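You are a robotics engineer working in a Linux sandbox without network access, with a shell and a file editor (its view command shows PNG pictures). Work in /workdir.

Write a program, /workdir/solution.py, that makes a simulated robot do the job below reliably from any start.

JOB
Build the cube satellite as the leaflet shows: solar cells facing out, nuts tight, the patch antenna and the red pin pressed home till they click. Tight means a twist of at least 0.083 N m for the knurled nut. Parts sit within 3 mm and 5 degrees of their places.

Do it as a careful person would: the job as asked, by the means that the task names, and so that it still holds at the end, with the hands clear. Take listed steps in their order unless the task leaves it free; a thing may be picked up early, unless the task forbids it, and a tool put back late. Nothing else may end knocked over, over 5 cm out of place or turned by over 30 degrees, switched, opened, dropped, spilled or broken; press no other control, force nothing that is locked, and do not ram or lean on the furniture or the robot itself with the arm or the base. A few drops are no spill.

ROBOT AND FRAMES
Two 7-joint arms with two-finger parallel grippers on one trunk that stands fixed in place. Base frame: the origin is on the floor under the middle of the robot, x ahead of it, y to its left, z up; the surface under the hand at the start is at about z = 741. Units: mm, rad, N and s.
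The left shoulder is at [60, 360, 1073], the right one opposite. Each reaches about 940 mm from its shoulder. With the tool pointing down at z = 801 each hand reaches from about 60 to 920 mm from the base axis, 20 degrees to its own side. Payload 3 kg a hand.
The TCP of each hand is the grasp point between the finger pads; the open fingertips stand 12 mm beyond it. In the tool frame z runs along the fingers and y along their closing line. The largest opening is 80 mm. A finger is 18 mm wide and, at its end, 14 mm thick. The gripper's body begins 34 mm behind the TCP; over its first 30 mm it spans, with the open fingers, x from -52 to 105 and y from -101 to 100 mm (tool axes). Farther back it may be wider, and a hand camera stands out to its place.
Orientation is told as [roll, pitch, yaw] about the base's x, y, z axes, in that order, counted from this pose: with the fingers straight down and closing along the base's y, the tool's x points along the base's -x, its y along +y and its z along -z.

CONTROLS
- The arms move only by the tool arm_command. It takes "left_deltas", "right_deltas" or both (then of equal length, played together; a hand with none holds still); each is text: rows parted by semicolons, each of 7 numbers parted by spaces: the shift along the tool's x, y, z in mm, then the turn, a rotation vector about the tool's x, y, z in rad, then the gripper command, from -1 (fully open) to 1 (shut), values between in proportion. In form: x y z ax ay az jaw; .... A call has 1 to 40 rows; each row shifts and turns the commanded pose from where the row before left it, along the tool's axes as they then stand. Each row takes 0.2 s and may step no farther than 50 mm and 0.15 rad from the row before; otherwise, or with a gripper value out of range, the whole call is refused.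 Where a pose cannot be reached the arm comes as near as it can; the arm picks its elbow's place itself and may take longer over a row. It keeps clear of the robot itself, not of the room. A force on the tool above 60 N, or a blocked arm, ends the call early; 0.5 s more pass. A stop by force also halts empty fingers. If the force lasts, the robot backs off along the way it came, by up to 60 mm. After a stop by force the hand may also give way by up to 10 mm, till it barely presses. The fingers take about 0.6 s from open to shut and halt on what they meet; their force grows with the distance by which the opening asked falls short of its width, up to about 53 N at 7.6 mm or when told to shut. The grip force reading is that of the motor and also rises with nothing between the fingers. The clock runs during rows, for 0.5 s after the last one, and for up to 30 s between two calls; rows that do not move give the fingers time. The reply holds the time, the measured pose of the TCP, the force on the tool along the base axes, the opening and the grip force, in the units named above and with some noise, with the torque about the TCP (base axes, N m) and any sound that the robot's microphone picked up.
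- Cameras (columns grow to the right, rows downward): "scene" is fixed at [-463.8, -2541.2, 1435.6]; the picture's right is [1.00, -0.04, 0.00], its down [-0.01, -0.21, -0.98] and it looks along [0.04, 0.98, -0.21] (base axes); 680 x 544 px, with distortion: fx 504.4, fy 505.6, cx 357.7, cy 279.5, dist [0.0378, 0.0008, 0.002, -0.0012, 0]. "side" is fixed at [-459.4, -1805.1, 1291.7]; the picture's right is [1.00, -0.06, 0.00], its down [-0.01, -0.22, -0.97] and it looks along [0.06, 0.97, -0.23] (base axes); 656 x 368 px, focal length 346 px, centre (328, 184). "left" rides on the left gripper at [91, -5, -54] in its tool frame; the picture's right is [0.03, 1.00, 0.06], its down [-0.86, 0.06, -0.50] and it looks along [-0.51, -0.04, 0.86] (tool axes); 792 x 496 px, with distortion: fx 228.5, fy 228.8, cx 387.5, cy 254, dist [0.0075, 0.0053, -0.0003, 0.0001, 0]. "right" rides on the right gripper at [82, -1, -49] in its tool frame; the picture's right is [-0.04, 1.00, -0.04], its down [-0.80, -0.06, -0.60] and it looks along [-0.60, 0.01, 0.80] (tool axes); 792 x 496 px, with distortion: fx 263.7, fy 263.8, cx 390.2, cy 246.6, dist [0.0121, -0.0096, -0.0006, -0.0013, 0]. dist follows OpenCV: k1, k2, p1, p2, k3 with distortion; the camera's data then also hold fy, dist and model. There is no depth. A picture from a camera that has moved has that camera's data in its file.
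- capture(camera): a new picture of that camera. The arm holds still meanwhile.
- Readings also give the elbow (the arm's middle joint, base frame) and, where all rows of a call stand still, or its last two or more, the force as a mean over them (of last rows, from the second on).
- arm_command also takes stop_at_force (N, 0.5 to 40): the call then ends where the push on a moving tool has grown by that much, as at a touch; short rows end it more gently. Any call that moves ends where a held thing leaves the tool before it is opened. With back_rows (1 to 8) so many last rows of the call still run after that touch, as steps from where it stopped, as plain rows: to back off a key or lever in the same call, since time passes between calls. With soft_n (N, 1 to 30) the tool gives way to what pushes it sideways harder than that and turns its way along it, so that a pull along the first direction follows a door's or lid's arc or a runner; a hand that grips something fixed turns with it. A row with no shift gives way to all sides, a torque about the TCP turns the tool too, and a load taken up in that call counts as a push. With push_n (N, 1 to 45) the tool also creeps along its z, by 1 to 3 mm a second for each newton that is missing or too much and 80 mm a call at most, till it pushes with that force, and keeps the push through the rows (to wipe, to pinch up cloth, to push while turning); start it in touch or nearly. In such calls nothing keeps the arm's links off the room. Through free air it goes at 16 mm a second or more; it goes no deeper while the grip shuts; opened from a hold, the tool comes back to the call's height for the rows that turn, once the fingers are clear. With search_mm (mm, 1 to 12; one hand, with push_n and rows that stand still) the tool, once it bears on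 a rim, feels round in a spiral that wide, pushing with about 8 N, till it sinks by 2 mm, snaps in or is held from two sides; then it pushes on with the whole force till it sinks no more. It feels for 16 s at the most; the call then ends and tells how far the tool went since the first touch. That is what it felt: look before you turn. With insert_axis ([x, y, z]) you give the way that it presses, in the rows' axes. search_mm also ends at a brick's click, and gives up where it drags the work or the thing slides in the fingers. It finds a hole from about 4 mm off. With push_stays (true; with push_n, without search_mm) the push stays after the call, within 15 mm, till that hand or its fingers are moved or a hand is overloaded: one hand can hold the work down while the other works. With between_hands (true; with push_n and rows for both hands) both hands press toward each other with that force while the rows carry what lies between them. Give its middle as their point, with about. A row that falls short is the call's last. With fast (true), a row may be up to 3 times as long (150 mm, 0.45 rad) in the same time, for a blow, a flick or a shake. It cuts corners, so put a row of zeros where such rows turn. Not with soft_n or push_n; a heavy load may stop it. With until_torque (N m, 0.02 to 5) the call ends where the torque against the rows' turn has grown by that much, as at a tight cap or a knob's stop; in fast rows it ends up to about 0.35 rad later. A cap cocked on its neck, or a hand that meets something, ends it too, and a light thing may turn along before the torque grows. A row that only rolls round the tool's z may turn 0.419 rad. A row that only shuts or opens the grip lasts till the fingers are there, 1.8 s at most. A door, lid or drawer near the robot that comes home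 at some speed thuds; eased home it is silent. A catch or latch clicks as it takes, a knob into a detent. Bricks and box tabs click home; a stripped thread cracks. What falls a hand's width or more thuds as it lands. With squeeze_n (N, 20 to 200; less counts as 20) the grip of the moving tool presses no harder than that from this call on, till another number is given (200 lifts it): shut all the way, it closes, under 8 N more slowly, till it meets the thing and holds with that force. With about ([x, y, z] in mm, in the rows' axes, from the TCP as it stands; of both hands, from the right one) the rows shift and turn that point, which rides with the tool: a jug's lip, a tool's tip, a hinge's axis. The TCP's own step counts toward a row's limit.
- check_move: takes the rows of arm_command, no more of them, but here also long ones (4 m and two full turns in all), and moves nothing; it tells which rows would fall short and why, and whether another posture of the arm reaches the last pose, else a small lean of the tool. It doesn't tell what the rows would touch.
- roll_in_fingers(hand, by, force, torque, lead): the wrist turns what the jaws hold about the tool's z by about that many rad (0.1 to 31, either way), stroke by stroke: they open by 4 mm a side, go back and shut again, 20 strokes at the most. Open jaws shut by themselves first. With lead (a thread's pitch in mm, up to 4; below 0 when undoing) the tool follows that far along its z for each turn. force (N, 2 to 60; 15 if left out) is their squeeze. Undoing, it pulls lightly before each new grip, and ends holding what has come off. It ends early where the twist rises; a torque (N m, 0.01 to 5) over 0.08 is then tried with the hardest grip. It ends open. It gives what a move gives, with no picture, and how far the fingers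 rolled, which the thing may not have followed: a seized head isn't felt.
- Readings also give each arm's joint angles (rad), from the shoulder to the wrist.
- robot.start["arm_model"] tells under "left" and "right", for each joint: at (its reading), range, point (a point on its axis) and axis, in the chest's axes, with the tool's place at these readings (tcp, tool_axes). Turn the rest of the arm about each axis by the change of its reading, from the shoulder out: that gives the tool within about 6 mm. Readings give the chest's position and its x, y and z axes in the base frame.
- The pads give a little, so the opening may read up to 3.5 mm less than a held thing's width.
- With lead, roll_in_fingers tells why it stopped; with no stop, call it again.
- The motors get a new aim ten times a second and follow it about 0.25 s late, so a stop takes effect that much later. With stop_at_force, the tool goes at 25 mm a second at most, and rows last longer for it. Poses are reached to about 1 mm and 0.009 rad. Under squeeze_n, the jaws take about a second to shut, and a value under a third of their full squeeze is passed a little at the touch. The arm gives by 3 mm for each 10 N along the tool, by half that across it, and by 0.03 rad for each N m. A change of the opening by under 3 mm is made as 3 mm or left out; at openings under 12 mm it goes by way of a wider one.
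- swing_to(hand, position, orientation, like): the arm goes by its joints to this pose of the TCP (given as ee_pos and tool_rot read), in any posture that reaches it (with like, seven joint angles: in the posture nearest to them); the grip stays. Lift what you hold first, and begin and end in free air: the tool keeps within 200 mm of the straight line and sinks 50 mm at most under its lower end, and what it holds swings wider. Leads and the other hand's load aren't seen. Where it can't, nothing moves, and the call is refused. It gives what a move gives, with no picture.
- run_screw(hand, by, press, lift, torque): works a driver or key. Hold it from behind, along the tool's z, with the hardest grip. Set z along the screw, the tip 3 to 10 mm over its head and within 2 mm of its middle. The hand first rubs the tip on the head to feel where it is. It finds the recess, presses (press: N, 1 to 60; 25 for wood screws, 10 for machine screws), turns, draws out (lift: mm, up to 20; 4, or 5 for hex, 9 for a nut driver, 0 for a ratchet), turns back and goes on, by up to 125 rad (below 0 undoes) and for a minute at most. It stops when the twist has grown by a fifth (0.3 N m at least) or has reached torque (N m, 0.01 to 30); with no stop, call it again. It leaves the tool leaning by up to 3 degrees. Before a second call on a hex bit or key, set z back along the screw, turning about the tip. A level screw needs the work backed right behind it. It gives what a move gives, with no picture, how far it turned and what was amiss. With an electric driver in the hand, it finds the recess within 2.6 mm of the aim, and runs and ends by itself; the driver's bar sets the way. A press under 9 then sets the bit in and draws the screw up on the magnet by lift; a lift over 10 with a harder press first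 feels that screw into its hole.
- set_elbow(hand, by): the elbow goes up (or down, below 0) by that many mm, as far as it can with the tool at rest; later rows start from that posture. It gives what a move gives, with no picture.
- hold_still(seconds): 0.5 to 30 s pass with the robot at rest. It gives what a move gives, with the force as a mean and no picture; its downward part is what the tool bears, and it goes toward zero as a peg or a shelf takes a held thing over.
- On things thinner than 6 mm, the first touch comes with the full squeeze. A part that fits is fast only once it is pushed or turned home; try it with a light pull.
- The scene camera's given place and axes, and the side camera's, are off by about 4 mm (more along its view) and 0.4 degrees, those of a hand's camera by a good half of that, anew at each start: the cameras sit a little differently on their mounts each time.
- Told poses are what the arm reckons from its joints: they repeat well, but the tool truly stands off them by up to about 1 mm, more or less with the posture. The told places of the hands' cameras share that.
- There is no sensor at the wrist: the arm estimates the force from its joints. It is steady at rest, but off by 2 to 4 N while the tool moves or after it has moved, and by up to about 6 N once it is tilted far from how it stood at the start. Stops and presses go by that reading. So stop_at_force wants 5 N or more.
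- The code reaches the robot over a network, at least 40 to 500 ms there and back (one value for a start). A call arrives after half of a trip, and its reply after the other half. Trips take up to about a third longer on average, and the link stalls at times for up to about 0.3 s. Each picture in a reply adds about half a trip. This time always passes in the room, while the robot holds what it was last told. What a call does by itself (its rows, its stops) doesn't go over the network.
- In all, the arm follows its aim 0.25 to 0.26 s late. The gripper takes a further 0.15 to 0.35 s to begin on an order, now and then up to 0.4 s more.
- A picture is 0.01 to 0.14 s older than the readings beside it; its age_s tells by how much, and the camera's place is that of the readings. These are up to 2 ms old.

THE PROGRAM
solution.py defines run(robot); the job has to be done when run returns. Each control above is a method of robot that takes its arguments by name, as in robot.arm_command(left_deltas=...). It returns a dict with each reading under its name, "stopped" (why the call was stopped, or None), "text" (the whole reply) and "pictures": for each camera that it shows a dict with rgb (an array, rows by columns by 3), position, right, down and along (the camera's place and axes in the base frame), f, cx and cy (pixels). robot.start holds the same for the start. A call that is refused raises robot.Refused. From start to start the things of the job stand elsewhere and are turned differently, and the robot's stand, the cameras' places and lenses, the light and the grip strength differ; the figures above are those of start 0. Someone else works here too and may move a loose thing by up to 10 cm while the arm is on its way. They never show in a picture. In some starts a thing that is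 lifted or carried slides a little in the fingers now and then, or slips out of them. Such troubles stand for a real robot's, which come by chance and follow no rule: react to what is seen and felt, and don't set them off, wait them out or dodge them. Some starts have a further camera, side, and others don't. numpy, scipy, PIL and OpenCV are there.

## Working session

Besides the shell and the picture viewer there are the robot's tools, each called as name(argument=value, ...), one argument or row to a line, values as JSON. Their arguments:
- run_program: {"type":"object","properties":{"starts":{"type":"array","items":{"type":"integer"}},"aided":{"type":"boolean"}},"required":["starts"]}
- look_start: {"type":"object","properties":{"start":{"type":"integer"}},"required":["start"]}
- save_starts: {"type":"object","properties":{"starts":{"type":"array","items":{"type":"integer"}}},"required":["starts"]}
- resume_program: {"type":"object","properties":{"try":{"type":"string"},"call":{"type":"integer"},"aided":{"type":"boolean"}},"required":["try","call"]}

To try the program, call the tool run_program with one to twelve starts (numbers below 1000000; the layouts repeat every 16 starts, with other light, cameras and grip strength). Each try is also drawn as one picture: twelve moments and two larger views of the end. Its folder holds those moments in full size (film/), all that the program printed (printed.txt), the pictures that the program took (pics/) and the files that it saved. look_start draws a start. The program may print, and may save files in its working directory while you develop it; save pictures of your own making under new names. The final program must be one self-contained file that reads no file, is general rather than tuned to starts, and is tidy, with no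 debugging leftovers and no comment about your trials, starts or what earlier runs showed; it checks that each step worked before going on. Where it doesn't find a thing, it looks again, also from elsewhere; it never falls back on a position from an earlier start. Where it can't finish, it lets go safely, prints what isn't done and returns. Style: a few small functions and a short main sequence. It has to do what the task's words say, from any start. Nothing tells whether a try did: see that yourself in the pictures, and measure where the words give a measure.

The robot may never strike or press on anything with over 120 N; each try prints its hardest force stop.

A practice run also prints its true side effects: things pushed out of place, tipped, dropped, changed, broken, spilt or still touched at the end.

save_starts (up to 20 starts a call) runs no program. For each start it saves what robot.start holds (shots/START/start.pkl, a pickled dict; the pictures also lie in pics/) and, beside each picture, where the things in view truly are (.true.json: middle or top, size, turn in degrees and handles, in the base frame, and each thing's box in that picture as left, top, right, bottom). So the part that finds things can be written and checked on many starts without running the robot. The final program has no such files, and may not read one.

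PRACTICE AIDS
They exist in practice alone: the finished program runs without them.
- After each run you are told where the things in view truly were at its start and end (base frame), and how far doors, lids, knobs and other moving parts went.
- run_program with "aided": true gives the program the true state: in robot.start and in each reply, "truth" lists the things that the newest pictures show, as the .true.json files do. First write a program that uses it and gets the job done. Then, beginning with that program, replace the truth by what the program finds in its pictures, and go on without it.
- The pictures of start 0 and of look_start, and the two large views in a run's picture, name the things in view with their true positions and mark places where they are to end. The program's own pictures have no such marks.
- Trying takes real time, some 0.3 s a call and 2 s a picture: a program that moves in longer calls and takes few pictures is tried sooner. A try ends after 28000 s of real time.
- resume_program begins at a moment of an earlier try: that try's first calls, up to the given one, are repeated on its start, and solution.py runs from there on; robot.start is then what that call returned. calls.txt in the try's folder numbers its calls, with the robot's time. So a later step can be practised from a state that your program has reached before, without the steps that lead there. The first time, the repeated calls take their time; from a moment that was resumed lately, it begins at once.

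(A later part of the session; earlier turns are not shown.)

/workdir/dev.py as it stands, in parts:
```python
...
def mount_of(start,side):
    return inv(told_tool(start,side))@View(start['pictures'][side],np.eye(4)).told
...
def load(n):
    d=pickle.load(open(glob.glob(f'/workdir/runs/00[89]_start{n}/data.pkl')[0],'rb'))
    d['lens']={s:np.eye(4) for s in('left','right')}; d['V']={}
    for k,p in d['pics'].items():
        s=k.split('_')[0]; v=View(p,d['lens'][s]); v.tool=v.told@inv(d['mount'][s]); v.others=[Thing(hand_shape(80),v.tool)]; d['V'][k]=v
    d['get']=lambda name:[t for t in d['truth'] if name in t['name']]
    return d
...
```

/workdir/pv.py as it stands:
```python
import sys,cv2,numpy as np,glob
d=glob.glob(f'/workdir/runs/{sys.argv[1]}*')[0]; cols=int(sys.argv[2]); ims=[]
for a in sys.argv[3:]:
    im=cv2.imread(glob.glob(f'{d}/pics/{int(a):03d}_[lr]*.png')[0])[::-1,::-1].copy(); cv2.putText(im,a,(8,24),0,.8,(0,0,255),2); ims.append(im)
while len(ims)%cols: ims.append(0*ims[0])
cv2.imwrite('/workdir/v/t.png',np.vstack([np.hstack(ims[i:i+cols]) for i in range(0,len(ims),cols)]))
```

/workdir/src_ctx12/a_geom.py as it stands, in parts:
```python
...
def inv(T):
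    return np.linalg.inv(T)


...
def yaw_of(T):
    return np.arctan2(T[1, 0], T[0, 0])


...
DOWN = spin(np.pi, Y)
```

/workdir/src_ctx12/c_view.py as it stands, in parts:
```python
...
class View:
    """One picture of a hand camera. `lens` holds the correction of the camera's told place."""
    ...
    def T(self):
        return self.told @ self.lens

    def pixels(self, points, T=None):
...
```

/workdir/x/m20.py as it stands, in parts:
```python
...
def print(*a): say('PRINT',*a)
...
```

View /workdir/runs/047_start132/film.png

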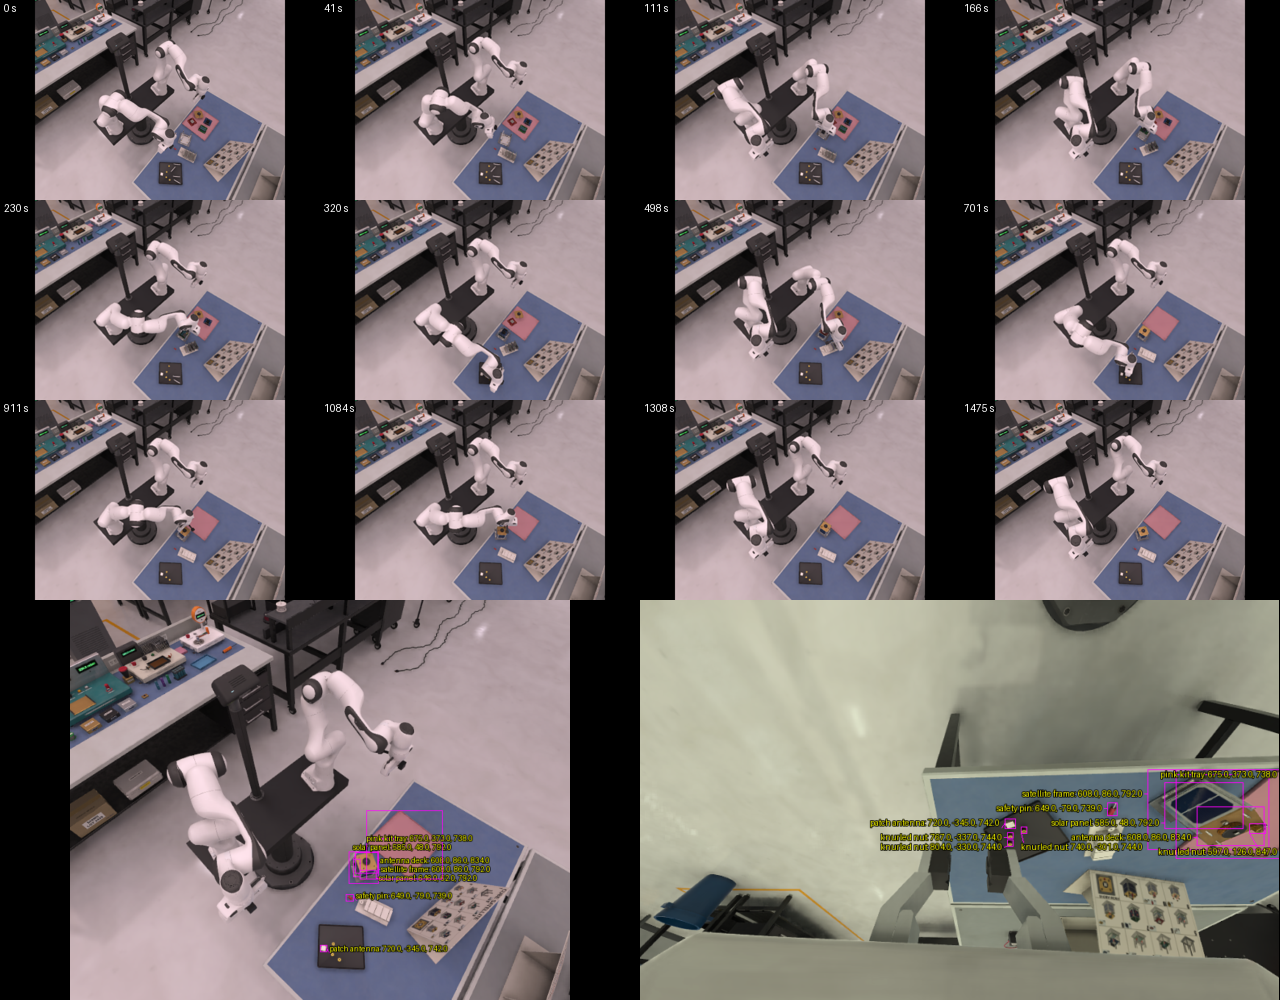

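View /workdir/runs/047_start133/film.png

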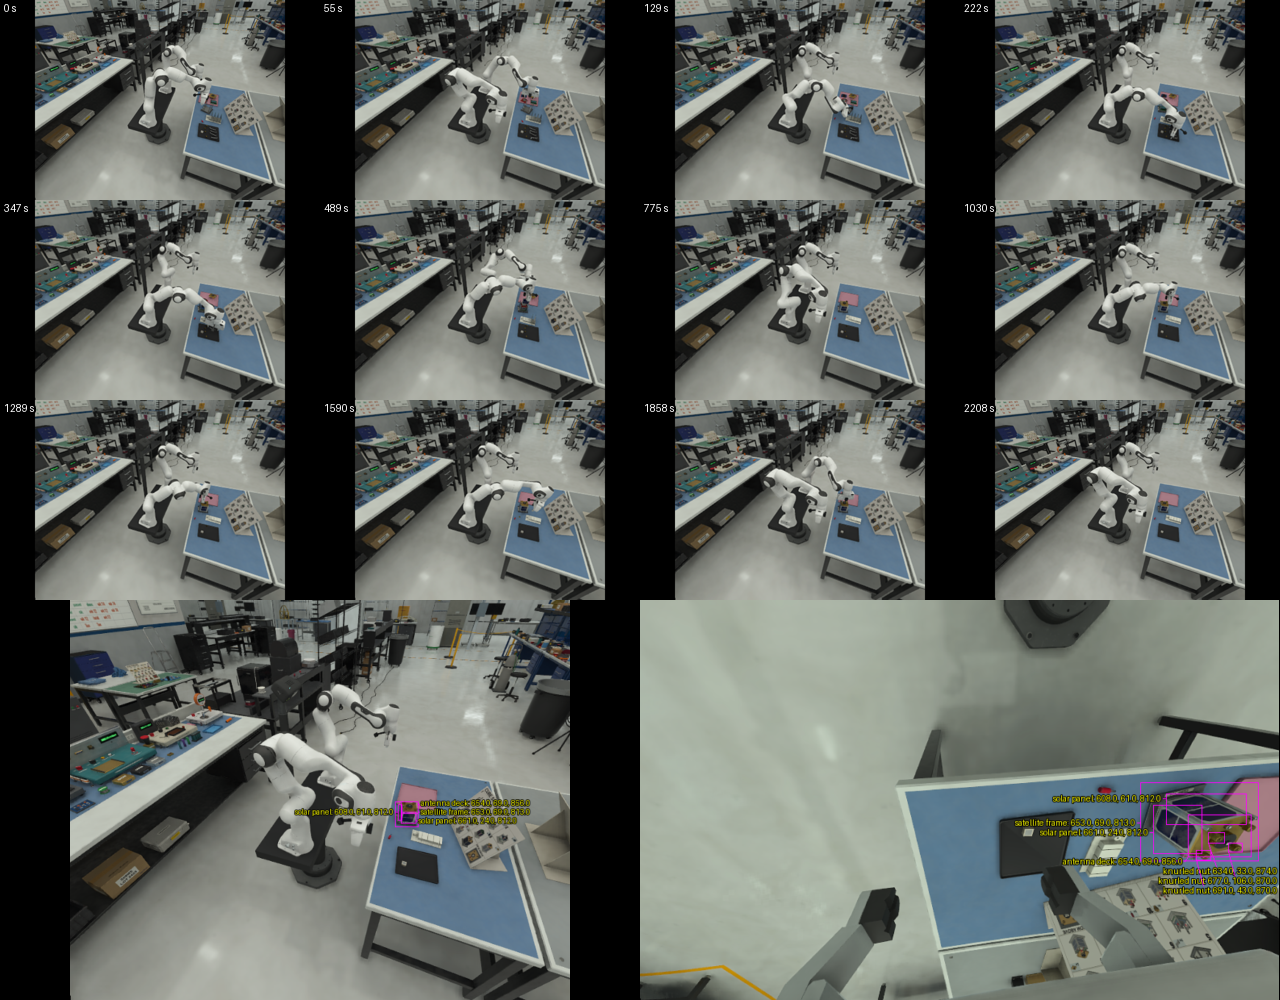

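```bash
cd /workdir && ls runs/047_start132/pics | grep png | tail -95 | tr '\n' ' '; echo; sed -n 300,410p runs/047_start132/calls.txt | awk '{printf "%s:%s:%s ", $1,$2,substr($4,1,3)}'; echo; ls runs/047_start133/pics | grep png | tail -50 | tr '\n' ' '; cat runs/047_start133/pics/$(ls runs/047_start133/pics | grep json | tail -1)
```

```text
112_right.png 117_right.png 124_right.png 130_left.png 136_left.png 143_left.png 149_right.png 156_right.png 162_right.png 164_right.png 170_right.png 177_right.png 181_left.png 187_left.png 197_right.png 204_right.png 206_left.png 217_left.png 224_left.png 226_right.png 241_left.png 247_left.png 249_right.png 259_left.png 266_left.png 268_right.png 279_right.png 287_right.png 290_right.png 298_right.png 302_left.png 308_left.png 322_right.png 328_right.png 330_left.png 335_right.png 337_left.png 343_right.png 347_right.png 349_left.png 358_right.png 370_right.png 379_right.png 387_right.png 396_right.png 403_right.png 406_right.png 408_right.png 410_right.png 414_right.png 421_right.png 423_right.png 425_right.png 428_right.png 432_right.png 439_right.png 441_right.png 443_right.png 445_right.png 449_right.png 457_right.png 461_right.png 465_left.png 467_left.png 470_right.png 472_right.png 475_right.png 482_right.png 486_right.png 490_left.png 492_left.png 495_right.png 497_right.png 500_right.png 513_left.png 515_left.png 518_right.png 520_right.png 523_right.png 532_right.png 536_right.png 540_left.png 542_left.png 546_right.png 548_right.png 550_right.png 562_left.png 564_left.png 568_right.png 570_right.png 572_right.png 584_left.png 586_left.png 589_right.png 592_right.png 
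300:747.2:arm 301:748.5:arm 302:748.8:cap 303:753.5:arm 304:753.8:cap 305:757.4:arm 306:759.6:arm 307:760.8:arm 308:762.6:arm 309:764.6:arm 310:766.1:arm 311:767.9:arm 312:772.9:arm 313:773.2:cap 314:775.7:arm 315:777.3:arm 316:779.4:arm 317:793.0:arm 318:794.3:arm 319:795.6:arm 320:797.3:arm 321:802.7:arm 322:807.8:swi 323:813.7:arm 324:814.1:cap 325:816.5:arm 326:818.1:arm 327:820.0:arm 328:833.2:arm 329:834.5:arm 330:835.7:arm 331:837.8:arm 332:838.1:cap 333:840.5:arm 334:842.1:arm 335:844.0:arm 336:857.0:arm 337:858.2:arm 338:859.5:arm 339:861.5:arm 340:861.8:cap 341:864.2:arm 342:865.9:arm 343:868.1:arm 344:881.4:arm 345:882.6:arm 346:883.9:arm 347:885.9:arm 348:886.2:cap 349:888.7:arm 350:890.4:arm 351:892.4:arm 352:899.5:rol 353:902.2:arm 354:906.3:arm 355:906.6:cap 356:910.8:arm 357:911.1:cap 358:915.5:arm 359:915.9:cap 360:920.5:arm 361:920.8:cap 362:922.6:arm 363:923.9:arm 364:925.9:arm 365:926.2:cap 366:928.6:arm 367:930.3:arm 368:932.1:arm 369:939.3:rol 370:942.0:arm 371:945.8:arm 372:946.1:cap 373:950.3:arm 374:950.6:cap 375:955.0:arm 376:955.3:cap 377:959.7:arm 378:960.1:cap 379:961.9:arm 380:963.1:arm 381:965.1:arm 382:965.5:cap 383:967.9:arm 384:969.6:arm 385:971.6:arm 386:978.5:rol 387:981.1:arm 388:985.2:arm 389:985.5:cap 390:989.9:arm 391:990.2:cap 392:994.6:arm 393:994.9:cap 394:999.7:arm 395:1000.2:cap 396:1002.0:arm 397:1003.2:arm 398:1005.2:arm 399:1005.6:cap 400:1007.9:arm 401:1009.6:arm 402:1011.5:arm 403:1018.7:rol 404:1021.3:arm 405:1025.2:arm 406:1025.5:cap 407:1027.3:arm 408:1028.5:arm 409:1030.5:arm 410:1030.8:cap 
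658_right.png 660_right.png 662_right.png 672_right.png 683_left.png 686_left.png 689_right.png 691_right.png 693_right.png 695_right.png 704_left.png 706_right.png 713_left.png 715_right.png 723_left.png 733_left.png 735_left.png 738_right.png 740_right.png 744_left.png 751_left.png 753_left.png 756_right.png 758_right.png 761_left.png 769_left.png 771_left.png 774_right.png 776_right.png 780_left.png 787_left.png 789_left.png 792_right.png 794_right.png 797_left.png 805_left.png 807_left.png 811_right.png 813_right.png 817_left.png 824_left.png 826_left.png 829_right.png 831_right.png 834_left.png 841_left.png 843_left.png 846_right.png 848_right.png 852_left.png {"position": [608.8, 118.4, 986.1], "right": [0.8844, 0.4664, 0.0185], "down": [0.3906, -0.7613, 0.5175], "along": [0.2554, -0.4505, -0.8554], "f": 235.2, "cx": 419.8, "cy": 244.3, "fy": 236.2, "dist": [0.0164, 0.0007, -0.0012, 0.002, 0], "model": "radial", "age_s": 0.105}
```

```bash
cd /workdir && cat > pc.py <<'E'
# pc.py RUN cols x y z r picnums : crops of clean-run pictures around a point
import sys,cv2,numpy as np,glob,json
from dev import View
d=glob.glob(f'/workdir/runs/{sys.argv[1]}*')[0]; cols=int(sys.argv[2]); p=np.array([*map(float,sys.argv[3:6])]); r=float(sys.argv[6]); ims=[]; n=1320//cols
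for a in sys.argv[7:]:
    f=glob.glob(f'{d}/pics/{int(a):03d}_[lr]*.png')[0]; im=cv2.imread(f); j=json.load(open(f[:-3]+'json')); v=View({**j,'rgb':im},np.eye(4))
    u=v.pixels(p[None])[0]; h=r*j['f']/((p-v.T[:3,3])@v.T[:3,2])
    M=np.array([[-2*h/n,0,u[0]+h],[0,-2*h/n,u[1]+h]]); c=cv2.warpAffine(im,M,(n,n),flags=cv2.WARP_INVERSE_MAP|cv2.INTER_CUBIC)
    cv2.putText(c,a,(8,24),0,.8,(0,0,255),2); ims.append(c)
while len(ims)%cols: ims.append(0*ims[0])
cv2.imwrite('/workdir/v/t.png',np.vstack([np.hstack(ims[i:i+cols]) for i in range(0,len(ims),cols)]))
E
python3 pc.py 047_start133 3 640 45 870 50 706 713 715 723 744 761
```

```text
(no output)
```

View /workdir/v/t.png

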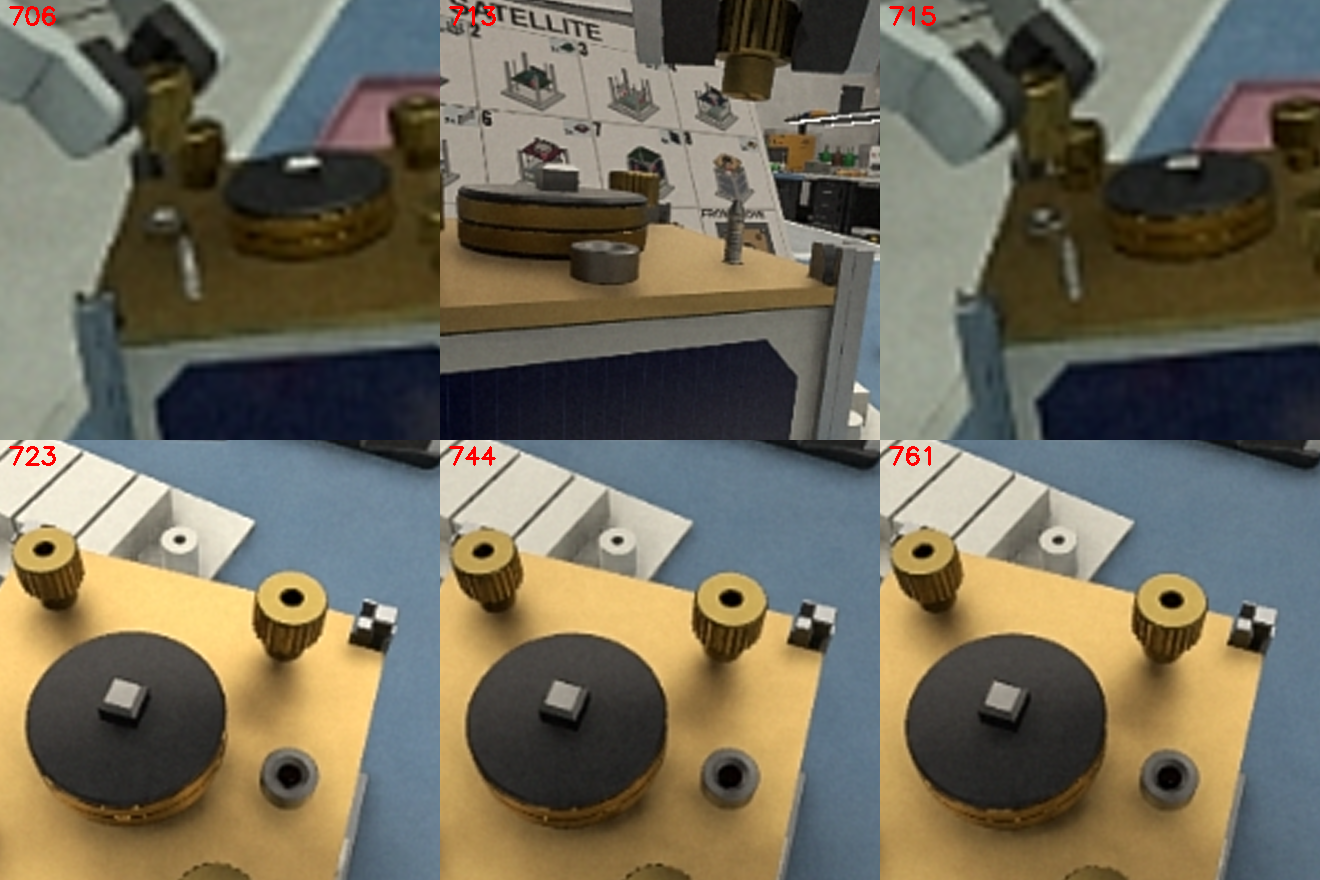

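```bash
cd /workdir && tail -62 runs/047_start133/calls.txt | awk '{printf "%s:%.1f:%s ", $1,$2-t,substr($4,1,3); t=$2}'; echo; for n in 723 744 761 780; do cat runs/047_start133/pics/${n}_left.json | cut -c1-150; echo; done; cat x/log.py; sed -n 1,80p dev.py
```

```text
736:2040.1:cap 737:2.4:arm 738:1.2:arm 739:1.8:arm 740:2.4:arm 741:1.7:arm 742:1.2:arm 743:2.8:arm 744:0.3:cap 745:2.8:arm 746:0.4:cap 747:3.8:arm 748:2.3:swi 749:2.8:arm 750:0.3:cap 751:2.7:arm 752:0.3:cap 753:19.8:arm 754:3.6:arm 755:0.3:cap 756:2.4:arm 757:1.7:arm 758:2.1:arm 759:1.6:arm 760:1.2:arm 761:2.8:arm 762:0.4:cap 763:2.7:arm 764:0.3:cap 765:3.4:arm 766:3.0:arm 767:0.3:cap 768:2.6:arm 769:0.3:cap 770:19.7:arm 771:3.6:arm 772:0.3:cap 773:2.6:arm 774:1.6:arm 775:2.3:arm 776:1.8:arm 777:1.2:arm 778:2.9:arm 779:0.3:cap 780:2.8:arm 781:0.3:cap 782:3.6:arm 783:2.9:arm 784:0.4:cap 785:2.6:arm 786:0.4:cap 787:19.8:arm 788:2.4:swi 789:3.5:arm 790:0.4:cap 791:2.4:arm 792:1.6:arm 793:2.5:arm 794:1.6:arm 795:1.3:arm 796:1.4:arm 797:3.5:arm 
{"position": [605.9, 119.0, 985.8], "right": [0.8893, 0.457, 0.0138], "down": [0.3833, -0.7617, 0.5225], "along": [0.2493, -0.4594, -0.8526], "f": 235

{"position": [607.0, 119.2, 985.9], "right": [0.8913, 0.4534, 0.0118], "down": [0.3808, -0.7622, 0.5235], "along": [0.2463, -0.4621, -0.852], "f": 235

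{"position": [606.8, 119.1, 986.4], "right": [0.8893, 0.4573, 0.012], "down": [0.3851, -0.7623, 0.5202], "along": [0.247, -0.458, -0.854], "f": 235.2,

{"position": [605.2, 117.5, 985.9], "right": [0.8883, 0.4591, 0.0137], "down": [0.3853, -0.7609, 0.5222], "along": [0.2502, -0.4585, -0.8527], "f": 23

# ---- development wrapper: logs calls, views and fits; saves/restores state for resume
import pickle,base64,zlib,traceback,sys,time as _time
np.set_printoptions(suppress=True,precision=2,linewidth=200)
KINDS={k.name:k for k in(FRAME,PANEL,*LOOSE_KINDS)}|dict(enumerate(FALLEN))
LOG={'views':[],'fits':[]}; _out=[]; NCALL=[0]; TRUTH=[[]]
def say(*a): _out.append(' '.join(str(x) for x in a))
class Spy:
    def __init__(s,r): s.r=r; s.start=r.start; s.Refused=r.Refused
    def __getattr__(s,name):
        def call(**kw):
            r=getattr(s.r,name)(**kw); NCALL[0]+=1; s.last=r
            if r.get('truth'): TRUTH[0]=r['truth']
            if name!='capture':
                side=kw.get('hand') or('left' if 'left_deltas' in kw else 'right'); o={k:v for k,v in kw.items() if 'deltas' not in k and k!='hand'}
                extra=[l for l in r['text'].split('\n') if l and not l.startswith(('left_','right_','time_s','chest','truth','left joints allow','right joints allow'))]
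                say('#%d'%NCALL[0],side[0],name[:4],o or '',np.array(r[side+'_ee_pos']),'F',np.array(r[side+'_wrist_force']),'Tz',r[side+'_ft_torque'][2],'w',r[side+'_gripper_width'],r[side+'_finger_force'],'q%.1f,%.1f'%tuple(r[side+'_joint angles'][1:3]),' | '.join(extra)[:400].replace('the force on the tool changed by as much as was asked; the commanded pose now lies on the row\'s line, as far along as the tool got','FORCE'))
            return r
        return call
_view_of=Arm.view_of
def view_of(self,reply):
    v=_view_of(self,reply); v.id=len(LOG['views']); p=dict(reply['pictures'][self.side]); p['rgb']=cv2.imencode('.jpg',np.ascontiguousarray(p['rgb'][...,::-1]),[cv2.IMWRITE_JPEG_QUALITY,96,cv2.IMWRITE_JPEG_SAMPLING_FACTOR,cv2.IMWRITE_JPEG_SAMPLING_FACTOR_444])[1]
    LOG['views'].append(dict(pic=p,side=self.side,tool=v.tool,width=self.width,call=NCALL[0],truth=reply.get('truth'),lens=self.lens)); say('#%d'%NCALL[0],'view',v.id,self.side); return v
Arm.view_of=view_of
_fit=fit
def pack(t): return dict(kind=FALLEN.index(t.kind) if t.kind in FALLEN else t.kind.name if t.kind else None,T=t.T.copy(),scale=t.scale,support=t.support,shape=None if t.kind and t.shape is t.kind.shape else(t.shape.edges,t.shape.boxes))
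def unpack(d):
    k=KINDS.get(d['kind']); s=Shape()
    if d['shape'] is None: s=k.shape
    else: s.edges,s.boxes=d['shape']
    return Thing(s,d['T'],d['scale'],k,d['support'])
def fit(thing,views,*a,**kw):
    r=_fit(thing,views,*a,**kw); f=sys._getframe(1)
    while f.f_code.co_name.startswith(('<','best_of')): f=f.f_back
    who=f.f_code.co_name
    if not who.startswith(('find','sightings')):
        e=inv(thing.T)@r.T; LOG['fits'].append(dict(who=who,given=pack(thing),thing=pack(r),views=[v.id for v in views],others=[pack(t) for t in views[-1].others[1:]]))
        say('   fit',len(LOG['fits'])-1,who,r.kind.name if r.kind else '',[v.id for v in views],'sup %.2f'%r.support,'at',r.T[:3,3],'%.1f'%np.degrees(yaw_of(r.T)),'moved',e[:3,3],np.degrees(turn_of(e)))
    return r
Arm.call_number=NCALL
STATES={}
def keep(b,label):
    B=b.bench; d={k:v for k,v in B.__dict__.items() if k not in('frame','loose','used')}
    if d.get('ground') is not None: d['ground']=d['ground'].astype(np.int16)
    STATES[NCALL[0]]=zlib.compress(pickle.dumps(dict(label=label,frame=pack(B.frame),loose=[pack(t) for t in B.loose],used=[pack(t) for t in B.used],rest=d,own={k:v for k,v in b.__dict__.items() if k not in('robot','bench','arms','grip')},arms=[{k:getattr(a,k) for k in('lens','aim','mount','opening')} for a in b.arms])))
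    say('=== STATE',label,'call',NCALL[0],'t',b.arms[0].reply['time_s'],b.arms[1].reply['time_s'],'real %.0f'%(_time.time()-_T0))
def begin(robot):
    robot=Spy(robot)
    if not STATE: return Builder(robot)
    NCALL[0],s=min(((c,pickle.loads(zlib.decompress(base64.b64decode(z)))) for c,z in STATE),key=lambda x:sum(norm(a['aim'][:3,3]-robot.start[k+'_ee_pos']) for a,k in zip(x[1]['arms'],('left','right'))))
    robot.start=dict(robot.start,pictures={k:dict(rgb=np.zeros((8,8,3),np.uint8),position=Z,right=X,down=Y,along=Z,f=1,cx=0,cy=0) for k in('left','right')})
    b=Builder(robot); B=b.bench; B.frame=unpack(s['frame']); B.table=B.frame.T[2,3]; B.__dict__.update(s['rest']); B.loose=[unpack(t) for t in s['loose']]; B.used=[Thing(KINDS[k].shape,np.eye(4),1,KINDS[k]) if isinstance(k,str) else unpack(k) for k in s['used']]; b.__dict__.update(s.get('own',{}))
    for a,d in zip(b.arms,s['arms']): a.__dict__.update(d)
    return b
def truth(*names):
    for t in TRUTH[0]:
        if any(n in t['name'] for n in names): say('   true',t['name'],t['centre'],t['yaw'],t['tilt'],t['foot_top_z'])
_T0=_time.time()
def run(robot):
    try: main(begin(robot))
    except Exception: say(traceback.format_exc()[-900:]); _print(_out[-1][-200:])
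    open('log.txt','w').write('\n'.join(_out)+'\n'); pickle.dump(LOG,open('log.pkl','wb')); pickle.dump(STATES,open('states.pkl','wb'))
import glob,pickle,json,sys,os
for _f in sorted(glob.glob('/workdir/src/*.py')): exec(compile(open(_f).read(),_f,'exec'))
np.set_printoptions(suppress=True,precision=3,linewidth=200)
from vis0 import loadp,save,grid
def told_tool(r,side):
    T=shift(*r[side+'_ee_pos']); T[:3,:3]=Rotation.from_euler('xyz',r[side+'_tool_rot']).as_matrix(); return T@DOWN
def mount_of(start,side):
    return inv(told_tool(start,side))@View(start['pictures'][side],np.eye(4)).told
def mkview(f,lens,mount,opening=80):
    v=View(loadp(f),lens); v.others=[Thing(hand_shape(opening),v.told@inv(mount))]; return v
def overlay(v,things,z=3,size=None,marks=True):
    uvs=[v.outline(t,[o for o in things if o is not t]) for t in things]
    al=np.vstack([u[1] for u in uvs])
    if len(al)==0: return np.zeros((size or 100,size or 100,3),np.uint8)
    c=(al.min(0)+al.max(0))/2; h=(al.max(0)-al.min(0)).max()/2+8
    if size: z=size/(2*h)
    n=int(round(2*h*z)); M=np.array([[-z,0,(c[0]+h)*z],[0,-z,(c[1]+h)*z]])
    im=cv2.warpAffine(np.ascontiguousarray(v.rgb),M,(size or n,size or n),flags=cv2.INTER_CUBIC)
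    for _,uv,nr in uvs:
        if not len(uv) or not marks: continue
        o,w=v.edges_near(uv,nr,1.5)
        for p,a,b in zip(uv@M[:,:2].T+M[:,2],o,w):
            cv2.circle(im,(int(p[0]*8),int(p[1]*8)),8,(0,255,0) if abs(a)<.8 and b>.4 else (255,0,0),-1,cv2.LINE_AA,3)
    return im
def ortho(v,T,xs,ys,z,res,gridmm=10):
    u,w=np.meshgrid(np.arange(xs[0],xs[1],1/res),np.arange(ys[1],ys[0],-1/res))
    uv=v.pixels(apply(T,np.stack([u,w,u*0+z],-1))).astype(np.float32)
    im=cv2.remap(np.ascontiguousarray(v.rgb),uv[...,0],uv[...,1],cv2.INTER_CUBIC)
    if gridmm:
        for x in np.arange(np.ceil(xs[0]/gridmm)*gridmm,xs[1],gridmm):
            for y in np.arange(np.ceil(ys[0]/gridmm)*gridmm,ys[1],gridmm):
                cv2.drawMarker(im,(int(round((x-xs[0])*res)),int(round((ys[1]-y)*res))),(255,0,0) if x or y else (255,255,0),0,4)
    return im
def load(n):
    d=pickle.load(open(glob.glob(f'/workdir/runs/00[89]_start{n}/data.pkl')[0],'rb'))
    d['lens']={s:np.eye(4) for s in('left','right')}; d['V']={}
    for k,p in d['pics'].items():
        s=k.split('_')[0]; v=View(p,d['lens'][s]); v.tool=v.told@inv(d['mount'][s]); v.others=[Thing(hand_shape(80),v.tool)]; d['V'][k]=v
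    d['get']=lambda name:[t for t in d['truth'] if name in t['name']]
    return d
STARTS=[17,18,19,20,21,22,23,24,25,27,28,29,30,31]
def tpose(t): return shift(*t['centre'][:2],t['foot_top_z'][0])@spin(np.radians(t['yaw']))
KINDS={k.name:k for k in(FRAME,PANEL,*LOOSE_KINDS)}|dict(enumerate(FALLEN))
def pack(t): return dict(kind=FALLEN.index(t.kind) if t.kind in FALLEN else t.kind.name if t.kind else None,T=t.T.copy(),scale=t.scale,support=t.support,shape=None if t.kind and t.shape is t.kind.shape else(t.shape.edges,t.shape.boxes))
def unpack(d):
    k=KINDS.get(d['kind']); s=Shape()
    if d['shape'] is None: s=k.shape
    else: s.edges,s.boxes=d['shape']
    return Thing(s,d['T'].copy(),d['scale'],k,d['support'])
def fake_arms():
    out=[]
    for side,sg in(('left',1),('right',-1)):
        a=Arm.__new__(Arm); a.side,a.sign,a.shoulder=side,sg,np.array([60,360.*sg,1073]); out.append(a)
    return out
def cached_bench(n):
    s=pickle.load(open('/workdir/benches.pkl','rb'))[n]; B=Bench(); B.bare,B.mat=s['bare'],s['mat']; B.frame=unpack(s['frame']); B.table=B.frame.T[2,3]; B.frame.shape=frame_shape(); B.loose=[unpack(t) for t in s['loose']]; B.map_trays(); B.rack.shape=rack_shape(0); B.rack_home=B.rack.T; return B
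def runlog(prefix):
    L=pickle.load(open(glob.glob(f'/workdir/runs/{prefix}*/log.pkl')[0],'rb')); cache={}
    def view(i):
        if i not in cache:
            d=L['views'][i]; p=dict(d['pic']); p['rgb']=cv2.imdecode(p['rgb'],1)[...,::-1]; v=View(p,d['lens']); v.tool=d['tool']; v.others=[Thing(hand_shape(d['width']),v.tool)]; v.id=i; v.truth=d['truth']; v.side=d['side']; v.call=d['call']; cache[i]=v
        return cache[i]
    L['view']=view; return L
def crop(v,point,r,size=380):
    c=v.pixels(np.array([point],float))[0]; h=r*v.focal[0]/norm(v.T[:3,3]-point); z=size/2/h
    return cv2.warpAffine(np.ascontiguousarray(v.rgb),np.array([[-z,0,(c[0]+h)*z],[0,-z,(c[1]+h)*z]]),(size,size),flags=cv2.INTER_CUBIC)
def fk(side,q,n=0):
    m=pickle.load(open(f'/workdir/shots/{n}/start.pkl','rb'))['arm_model'][side]; T=shift(z=1073); out=[]
    for a,a0,p,ax in zip(q,m['at'],m['point'],m['axis']):
        out.append((apply(T,p),T[:3,:3]@ax)); T=T@shift(*p)@spin(a-a0,unit(np.array(ax)))@shift(*-np.array(p))
    return out,apply(T,m['tcp'])
def state(run,label):
    import zlib
    for call,z in pickle.load(open(glob.glob(f'/workdir/runs/{run}*/states.pkl')[0],'rb')).items():
        s=pickle.loads(zlib.decompress(z))
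        if s['label']==label:
            B=Bench(); B.frame=unpack(s['frame']); B.__dict__.update(s['rest']); B.loose=[unpack(t) for t in s['loose']]; B.used=[unpack(t) for t in s['used']]; return B
def why(B,A,st,p,n=10):
    goals=[B.place_of(seat) for seat in st.seats if all(norm((seat-q.T)[:3,3])>1 for q in B.used)]
    print(p.kind.name,p.T[:3,3].round(),round(np.degrees(yaw_of(p.T))),shoulder_distances(A,p.T[None]).T.round(),'frame',B.frame.T[:2,3].round(),shoulder_distances(A,np.array(goals[:1])).T.round())
```

save_starts(
  starts=[130,132,133],
)

```text
shots/130: start.pkl, pics/000_scene.true.json, pics/000_right.true.json, pics/000_left.true.json, pics/000_side.true.json
shots/132: start.pkl, pics/000_scene.true.json, pics/000_right.true.json, pics/000_left.true.json, pics/000_side.true.json
shots/133: start.pkl, pics/000_scene.true.json, pics/000_right.true.json, pics/000_left.true.json, pics/000_side.true.json
```

```bash
cd /workdir && python3 - <<'E'
from dev import *
S=pickle.load(open('shots/133/start.pkl','rb'))
for f in sorted(glob.glob('runs/047_start133/pics/*.json')):
    n=int(os.path.basename(f)[:3]); side=f.split('_')[-1][:-5]
    if n<560 or n>765: continue
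    j=json.load(open(f)); v=View({**j,'rgb':np.zeros((8,8,3),np.uint8)},np.eye(4)); T=v.told@inv(mount_of(S,side))
    print(n,side,T[:3,3].round(1),T[:3,2].round(2),round(np.degrees(yaw_of(T@DOWN))))
E
python3 pv.py 047_start133 2 704 723
```

```text
568 right [619.   97.3 923. ] [ 0.  0. -1.] -179
575 right [618.6  96.2 883.2] [ 0.   -0.01 -1.  ] -179
577 right [618.6  96.1 882.8] [-0. -0. -1.] -179
579 right [618.9  95.9 882.9] [-0.01 -0.   -1.  ] -179
581 right [618.6  96.  882.7] [ 0.   -0.01 -1.  ] -179
585 right [618.8  96.4 922. ] [ 0.   -0.01 -1.  ] -179
592 right [618.2  95.8 883.8] [-0.   -0.01 -1.  ] -179
594 right [617.8  95.8 884. ] [-0.   -0.01 -1.  ] -179
597 right [618.3  95.5 883.7] [-0.   -0.01 -1.  ] -179
599 right [618.3  96.3 883.6] [-0.   -0.01 -1.  ] -179
603 right [618.3  95.9 922.8] [-0.   -0.01 -1.  ] -179
615 right [ 716.  -217.3  820.1] [ 0. -0. -1.] 30
623 left [723.  363.8 988.7] [-0.33 -0.   -0.95] 0
625 left [ 713.6   84.7 1008.1] [-0.33  0.   -0.95] 0
629 right [ 729.9 -331.3  991. ] [-0.33 -0.   -0.95] 0
631 right [ 707.5  -60.6 1009.7] [-0.33 -0.   -0.95] 0
633 right [572.1 -75.6 842.1] [-0.  0. -1.] -46
635 right [582.6 -48.3 823.3] [-0.  0. -1.] 46
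637 right [566.3 -58.1 809.5] [ 0.31  0.01 -0.95] 2
646 right [630.1 -89.8 822. ] [-0.51  0.49 -0.71] -43
650 left [722.9 263.  988.4] [-0.33  0.   -0.94] 0
652 left [ 679.9    6.6 1009. ] [-0.32 -0.   -0.95] 0
655 right [ 729.5 -431.3  991.2] [-0.33  0.   -0.95] 0
658 right [ 725.4 -152.2 1010.2] [-0.33  0.   -0.95] 0
660 right [ 631.1 -108.1  823.5] [ 0. -0. -1.] -46
662 right [641.2 -80.7 823. ] [-0. -0. -1.] 46
672 right [ 619.5 -129.4  812.4] [ 0. -0. -1.] 76
683 left [723.7 464.7 990.3] [-0.32  0.   -0.95] 0
686 left [ 720.   183.6 1008.3] [-0.32  0.   -0.95] 0
689 right [ 730.1 -231.6  991.4] [-0.32  0.   -0.95] 0
691 right [ 671.    13.2 1011. ] [-0.32  0.   -0.95] 0
693 right [ 565.  -212.5  823.1] [ 0. -0. -1.] -46
695 right [ 575.3 -184.3  823.1] [-0. -0. -1.] 46
704 left [622.5  36.1 913.1] [ 0.66 -0.26 -0.71] -21
706 right [ 705.3 -141.9 1020.8] [-0.1   0.64 -0.76] 99
713 left [621.3  35.7 911.5] [ 0.67 -0.26 -0.7 ] -21
715 right [ 704.6 -142.  1019.2] [-0.1   0.64 -0.77] 99
723 left [636.4  30.  930.6] [ 0. -0. -1.] -69
733 left [723.5 365.  991.6] [-0.32  0.   -0.95] 0
735 left [ 715.9   83.8 1009.5] [-0.32 -0.   -0.95] 0
738 right [ 729.8 -330.8  991.4] [-0.32  0.   -0.95] 0
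740 right [ 707.7  -61.3 1011.5] [-0.32  0.   -0.95] 0
744 left [637.1  29.9 930.8] [ 0. -0. -1.] -69
751 left [723.3 264.3 990.3] [-0.33  0.   -0.94] 0
753 left [ 680.5    4.7 1008.6] [-0.32 -0.   -0.95] 0
756 right [ 729.8 -431.7  991.6] [-0.32 -0.   -0.95] 0
758 right [ 725.8 -153.5 1010.4] [-0.32  0.   -0.95] 0
761 left [637.2  30.2 931. ] [-0. -0. -1.] -69
```

View /workdir/v/t.png

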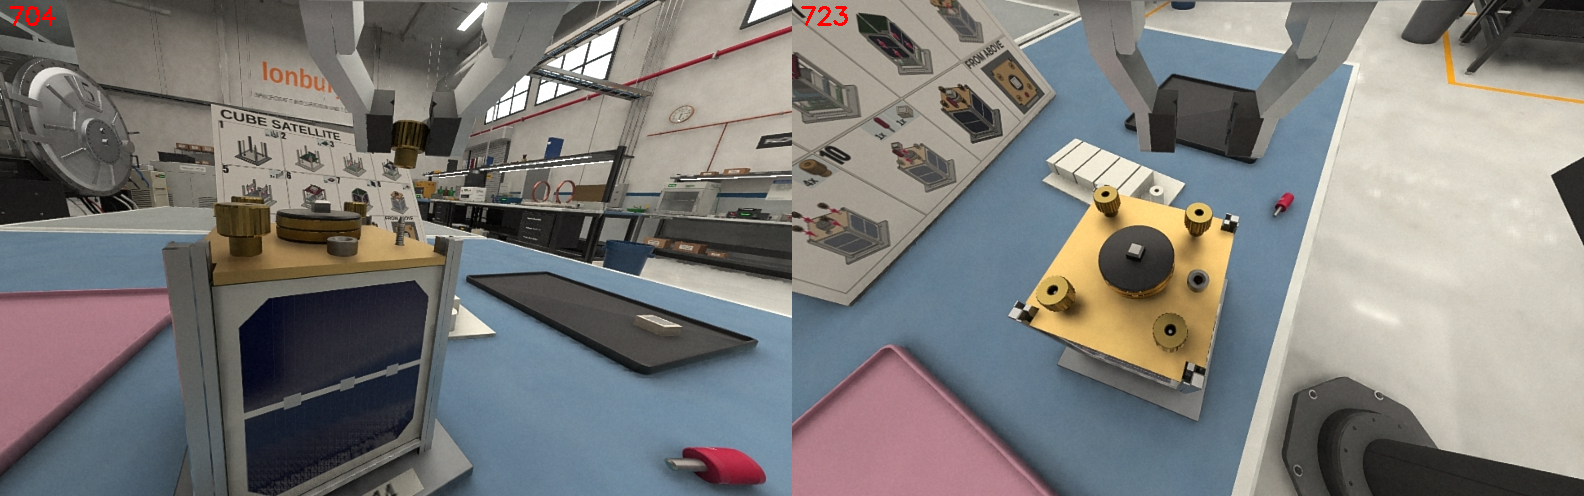

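```bash
cd /workdir && export OMP_NUM_THREADS=1 && python3 pc.py 047_start132 6 600 70 840 130 349 358 370 379 387 396 403 406 408 410 414 421 423 425 428 432 439 441 443 445 449 457 461 475 482 486 500 523 532 536
```

```text
(no output)
```

View /workdir/v/t.png

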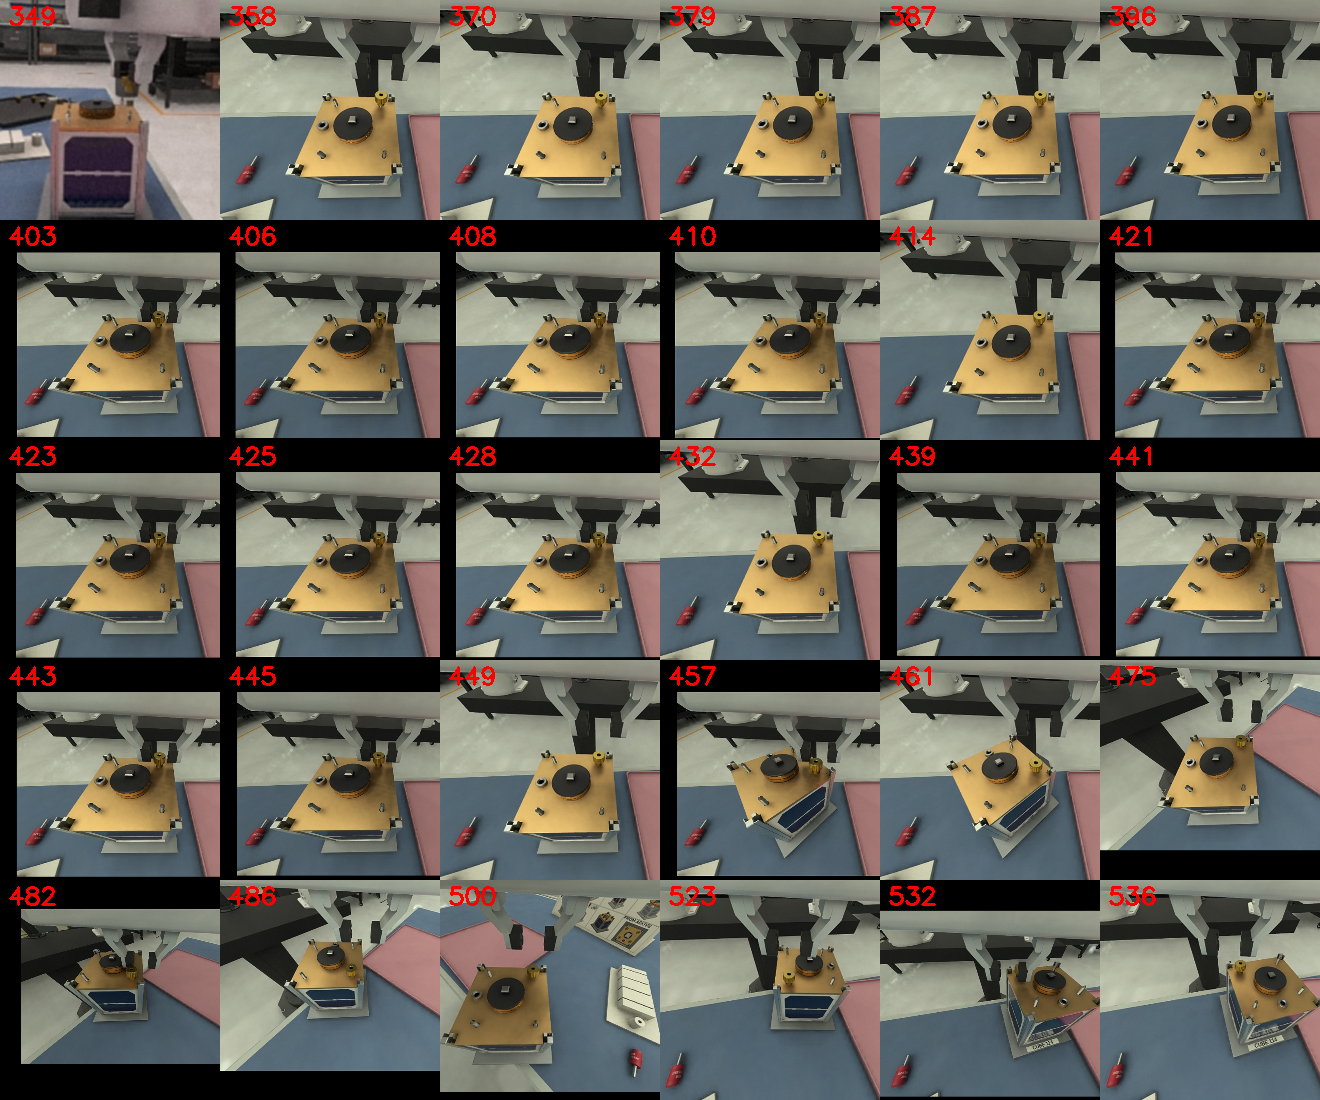

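```bash
cd /workdir && grep -h " roll " runs/039*/log.txt runs/040*/log.txt | sed 's/.*force.: \([0-9]*\).*q[-0-9.,]* /\1 /' | sed 's/[0-9]\.[0-9]*/#/g' | cut -c1-260 | sort | uniq -c | sort -rn | head -20; grep -h " roll " runs/040*/log.txt | head -12 | cut -c1-420
```

```text
     14 40 fingers rolled: # | strokes: 2 | stopped: the twist at the wrist rose to the torque asked for
     13 30 fingers rolled: # | strokes: 2
     13 25 fingers rolled: # | strokes: 2
     13 20 fingers rolled: # | strokes: 2
     11 35 fingers rolled: # | strokes: 2
      6 45 fingers rolled: # | strokes: 2 | stopped: the twist at the wrist rose to the torque asked for
      5 35 fingers rolled: # | strokes: 2 | stopped: the twist at the wrist rose to the torque asked for
      1 45 fingers rolled: # | strokes: 2
      1 40 fingers rolled: # | strokes: 2
#308 r roll {'by': 1.15, 'force': 20, 'torque': 0.13, 'lead': 0.75} [586.9 121.7 859.8] F [-0.5 -1.1 -0.3] Tz -0.06 w 24.1 0.0 q0.8,0.5 fingers rolled: 1.152 | strokes: 2
#325 r roll {'by': 1.15, 'force': 25, 'torque': 0.13, 'lead': 0.75} [586.6 121.2 859.6] F [0.1 0.3 0.3] Tz 0.07 w 24.5 0.1 q0.8,0.4 fingers rolled: 1.152 | strokes: 2
#340 r roll {'by': 1.15, 'force': 30, 'torque': 0.13, 'lead': 0.75} [586.2 122.  860. ] F [-0.2  0.4 -0.3] Tz 0.06 w 24.1 0.0 q0.8,0.4 fingers rolled: 1.152 | strokes: 2
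#351 r roll {'by': 1.15, 'force': 35, 'torque': 0.13, 'lead': 0.75} [585.8 123.8 860.5] F [-0.2 -0.1  0.7] Tz 0.04 w 23.0 0.0 q0.8,0.4 fingers rolled: 1.152 | strokes: 2
#368 r roll {'by': 1.15, 'force': 40, 'torque': 0.13, 'lead': 0.75} [585.8 123.7 860.8] F [-0.8 -0.6 -1. ] Tz 0.03 w 22.7 0.0 q0.8,0.5 fingers rolled: 0.314 | strokes: 2 | stopped: the twist at the wrist rose to the torque asked for
#370 r roll {'by': 1.15, 'force': 40, 'torque': 0.13, 'lead': 0.75} [586.1 123.7 860.7] F [-0.8  0.3  0.6] Tz -0.06 w 23.4 0.1 q0.9,0.6 fingers rolled: 0.035 | strokes: 2 | stopped: the twist at the wrist rose to the torque asked for
#424 r roll {'by': 1.15, 'force': 20, 'torque': 0.13, 'lead': 0.75} [646.8 136.  859.9] F [0.7 0.6 0.6] Tz 0.06 w 23.0 0.0 q1.0,0.1 fingers rolled: 1.152 | strokes: 2
#441 r roll {'by': 1.15, 'force': 25, 'torque': 0.13, 'lead': 0.75} [647.6 137.1 859.8] F [-0.1 -0.8  1.7] Tz -0.03 w 24.1 0.1 q1.0,0.1 fingers rolled: 1.152 | strokes: 2
#456 r roll {'by': 1.15, 'force': 30, 'torque': 0.13, 'lead': 0.75} [647.9 137.2 859.7] F [-0.1  0.4 -0.4] Tz 0.01 w 23.0 0.0 q1.0,0.1 fingers rolled: 1.152 | strokes: 2
#473 r roll {'by': 1.15, 'force': 35, 'torque': 0.13, 'lead': 0.75} [647.  138.2 859.9] F [0.9 0.7 0.1] Tz 0.0 w 22.7 0.1 q1.0,0.1 fingers rolled: 1.152 | strokes: 2
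#501 r roll {'by': 1.15, 'force': 45, 'torque': 0.13, 'lead': 0.75} [645.5 137.9 860.9] F [ 1.   0.8 -0.2] Tz 0.03 w 22.3 0.1 q1.0,0.3 fingers rolled: 0.0 | strokes: 2 | stopped: the twist at the wrist rose to the torque asked for
#503 r roll {'by': 1.15, 'force': 45, 'torque': 0.13, 'lead': 0.75} [645.8 138.2 860.3] F [-0.6  0.4 -0.8] Tz -0.07 w 22.7 0.0 q1.0,0.3 fingers rolled: 0.0 | strokes: 2 | stopped: the twist at the wrist rose to the torque asked for
```

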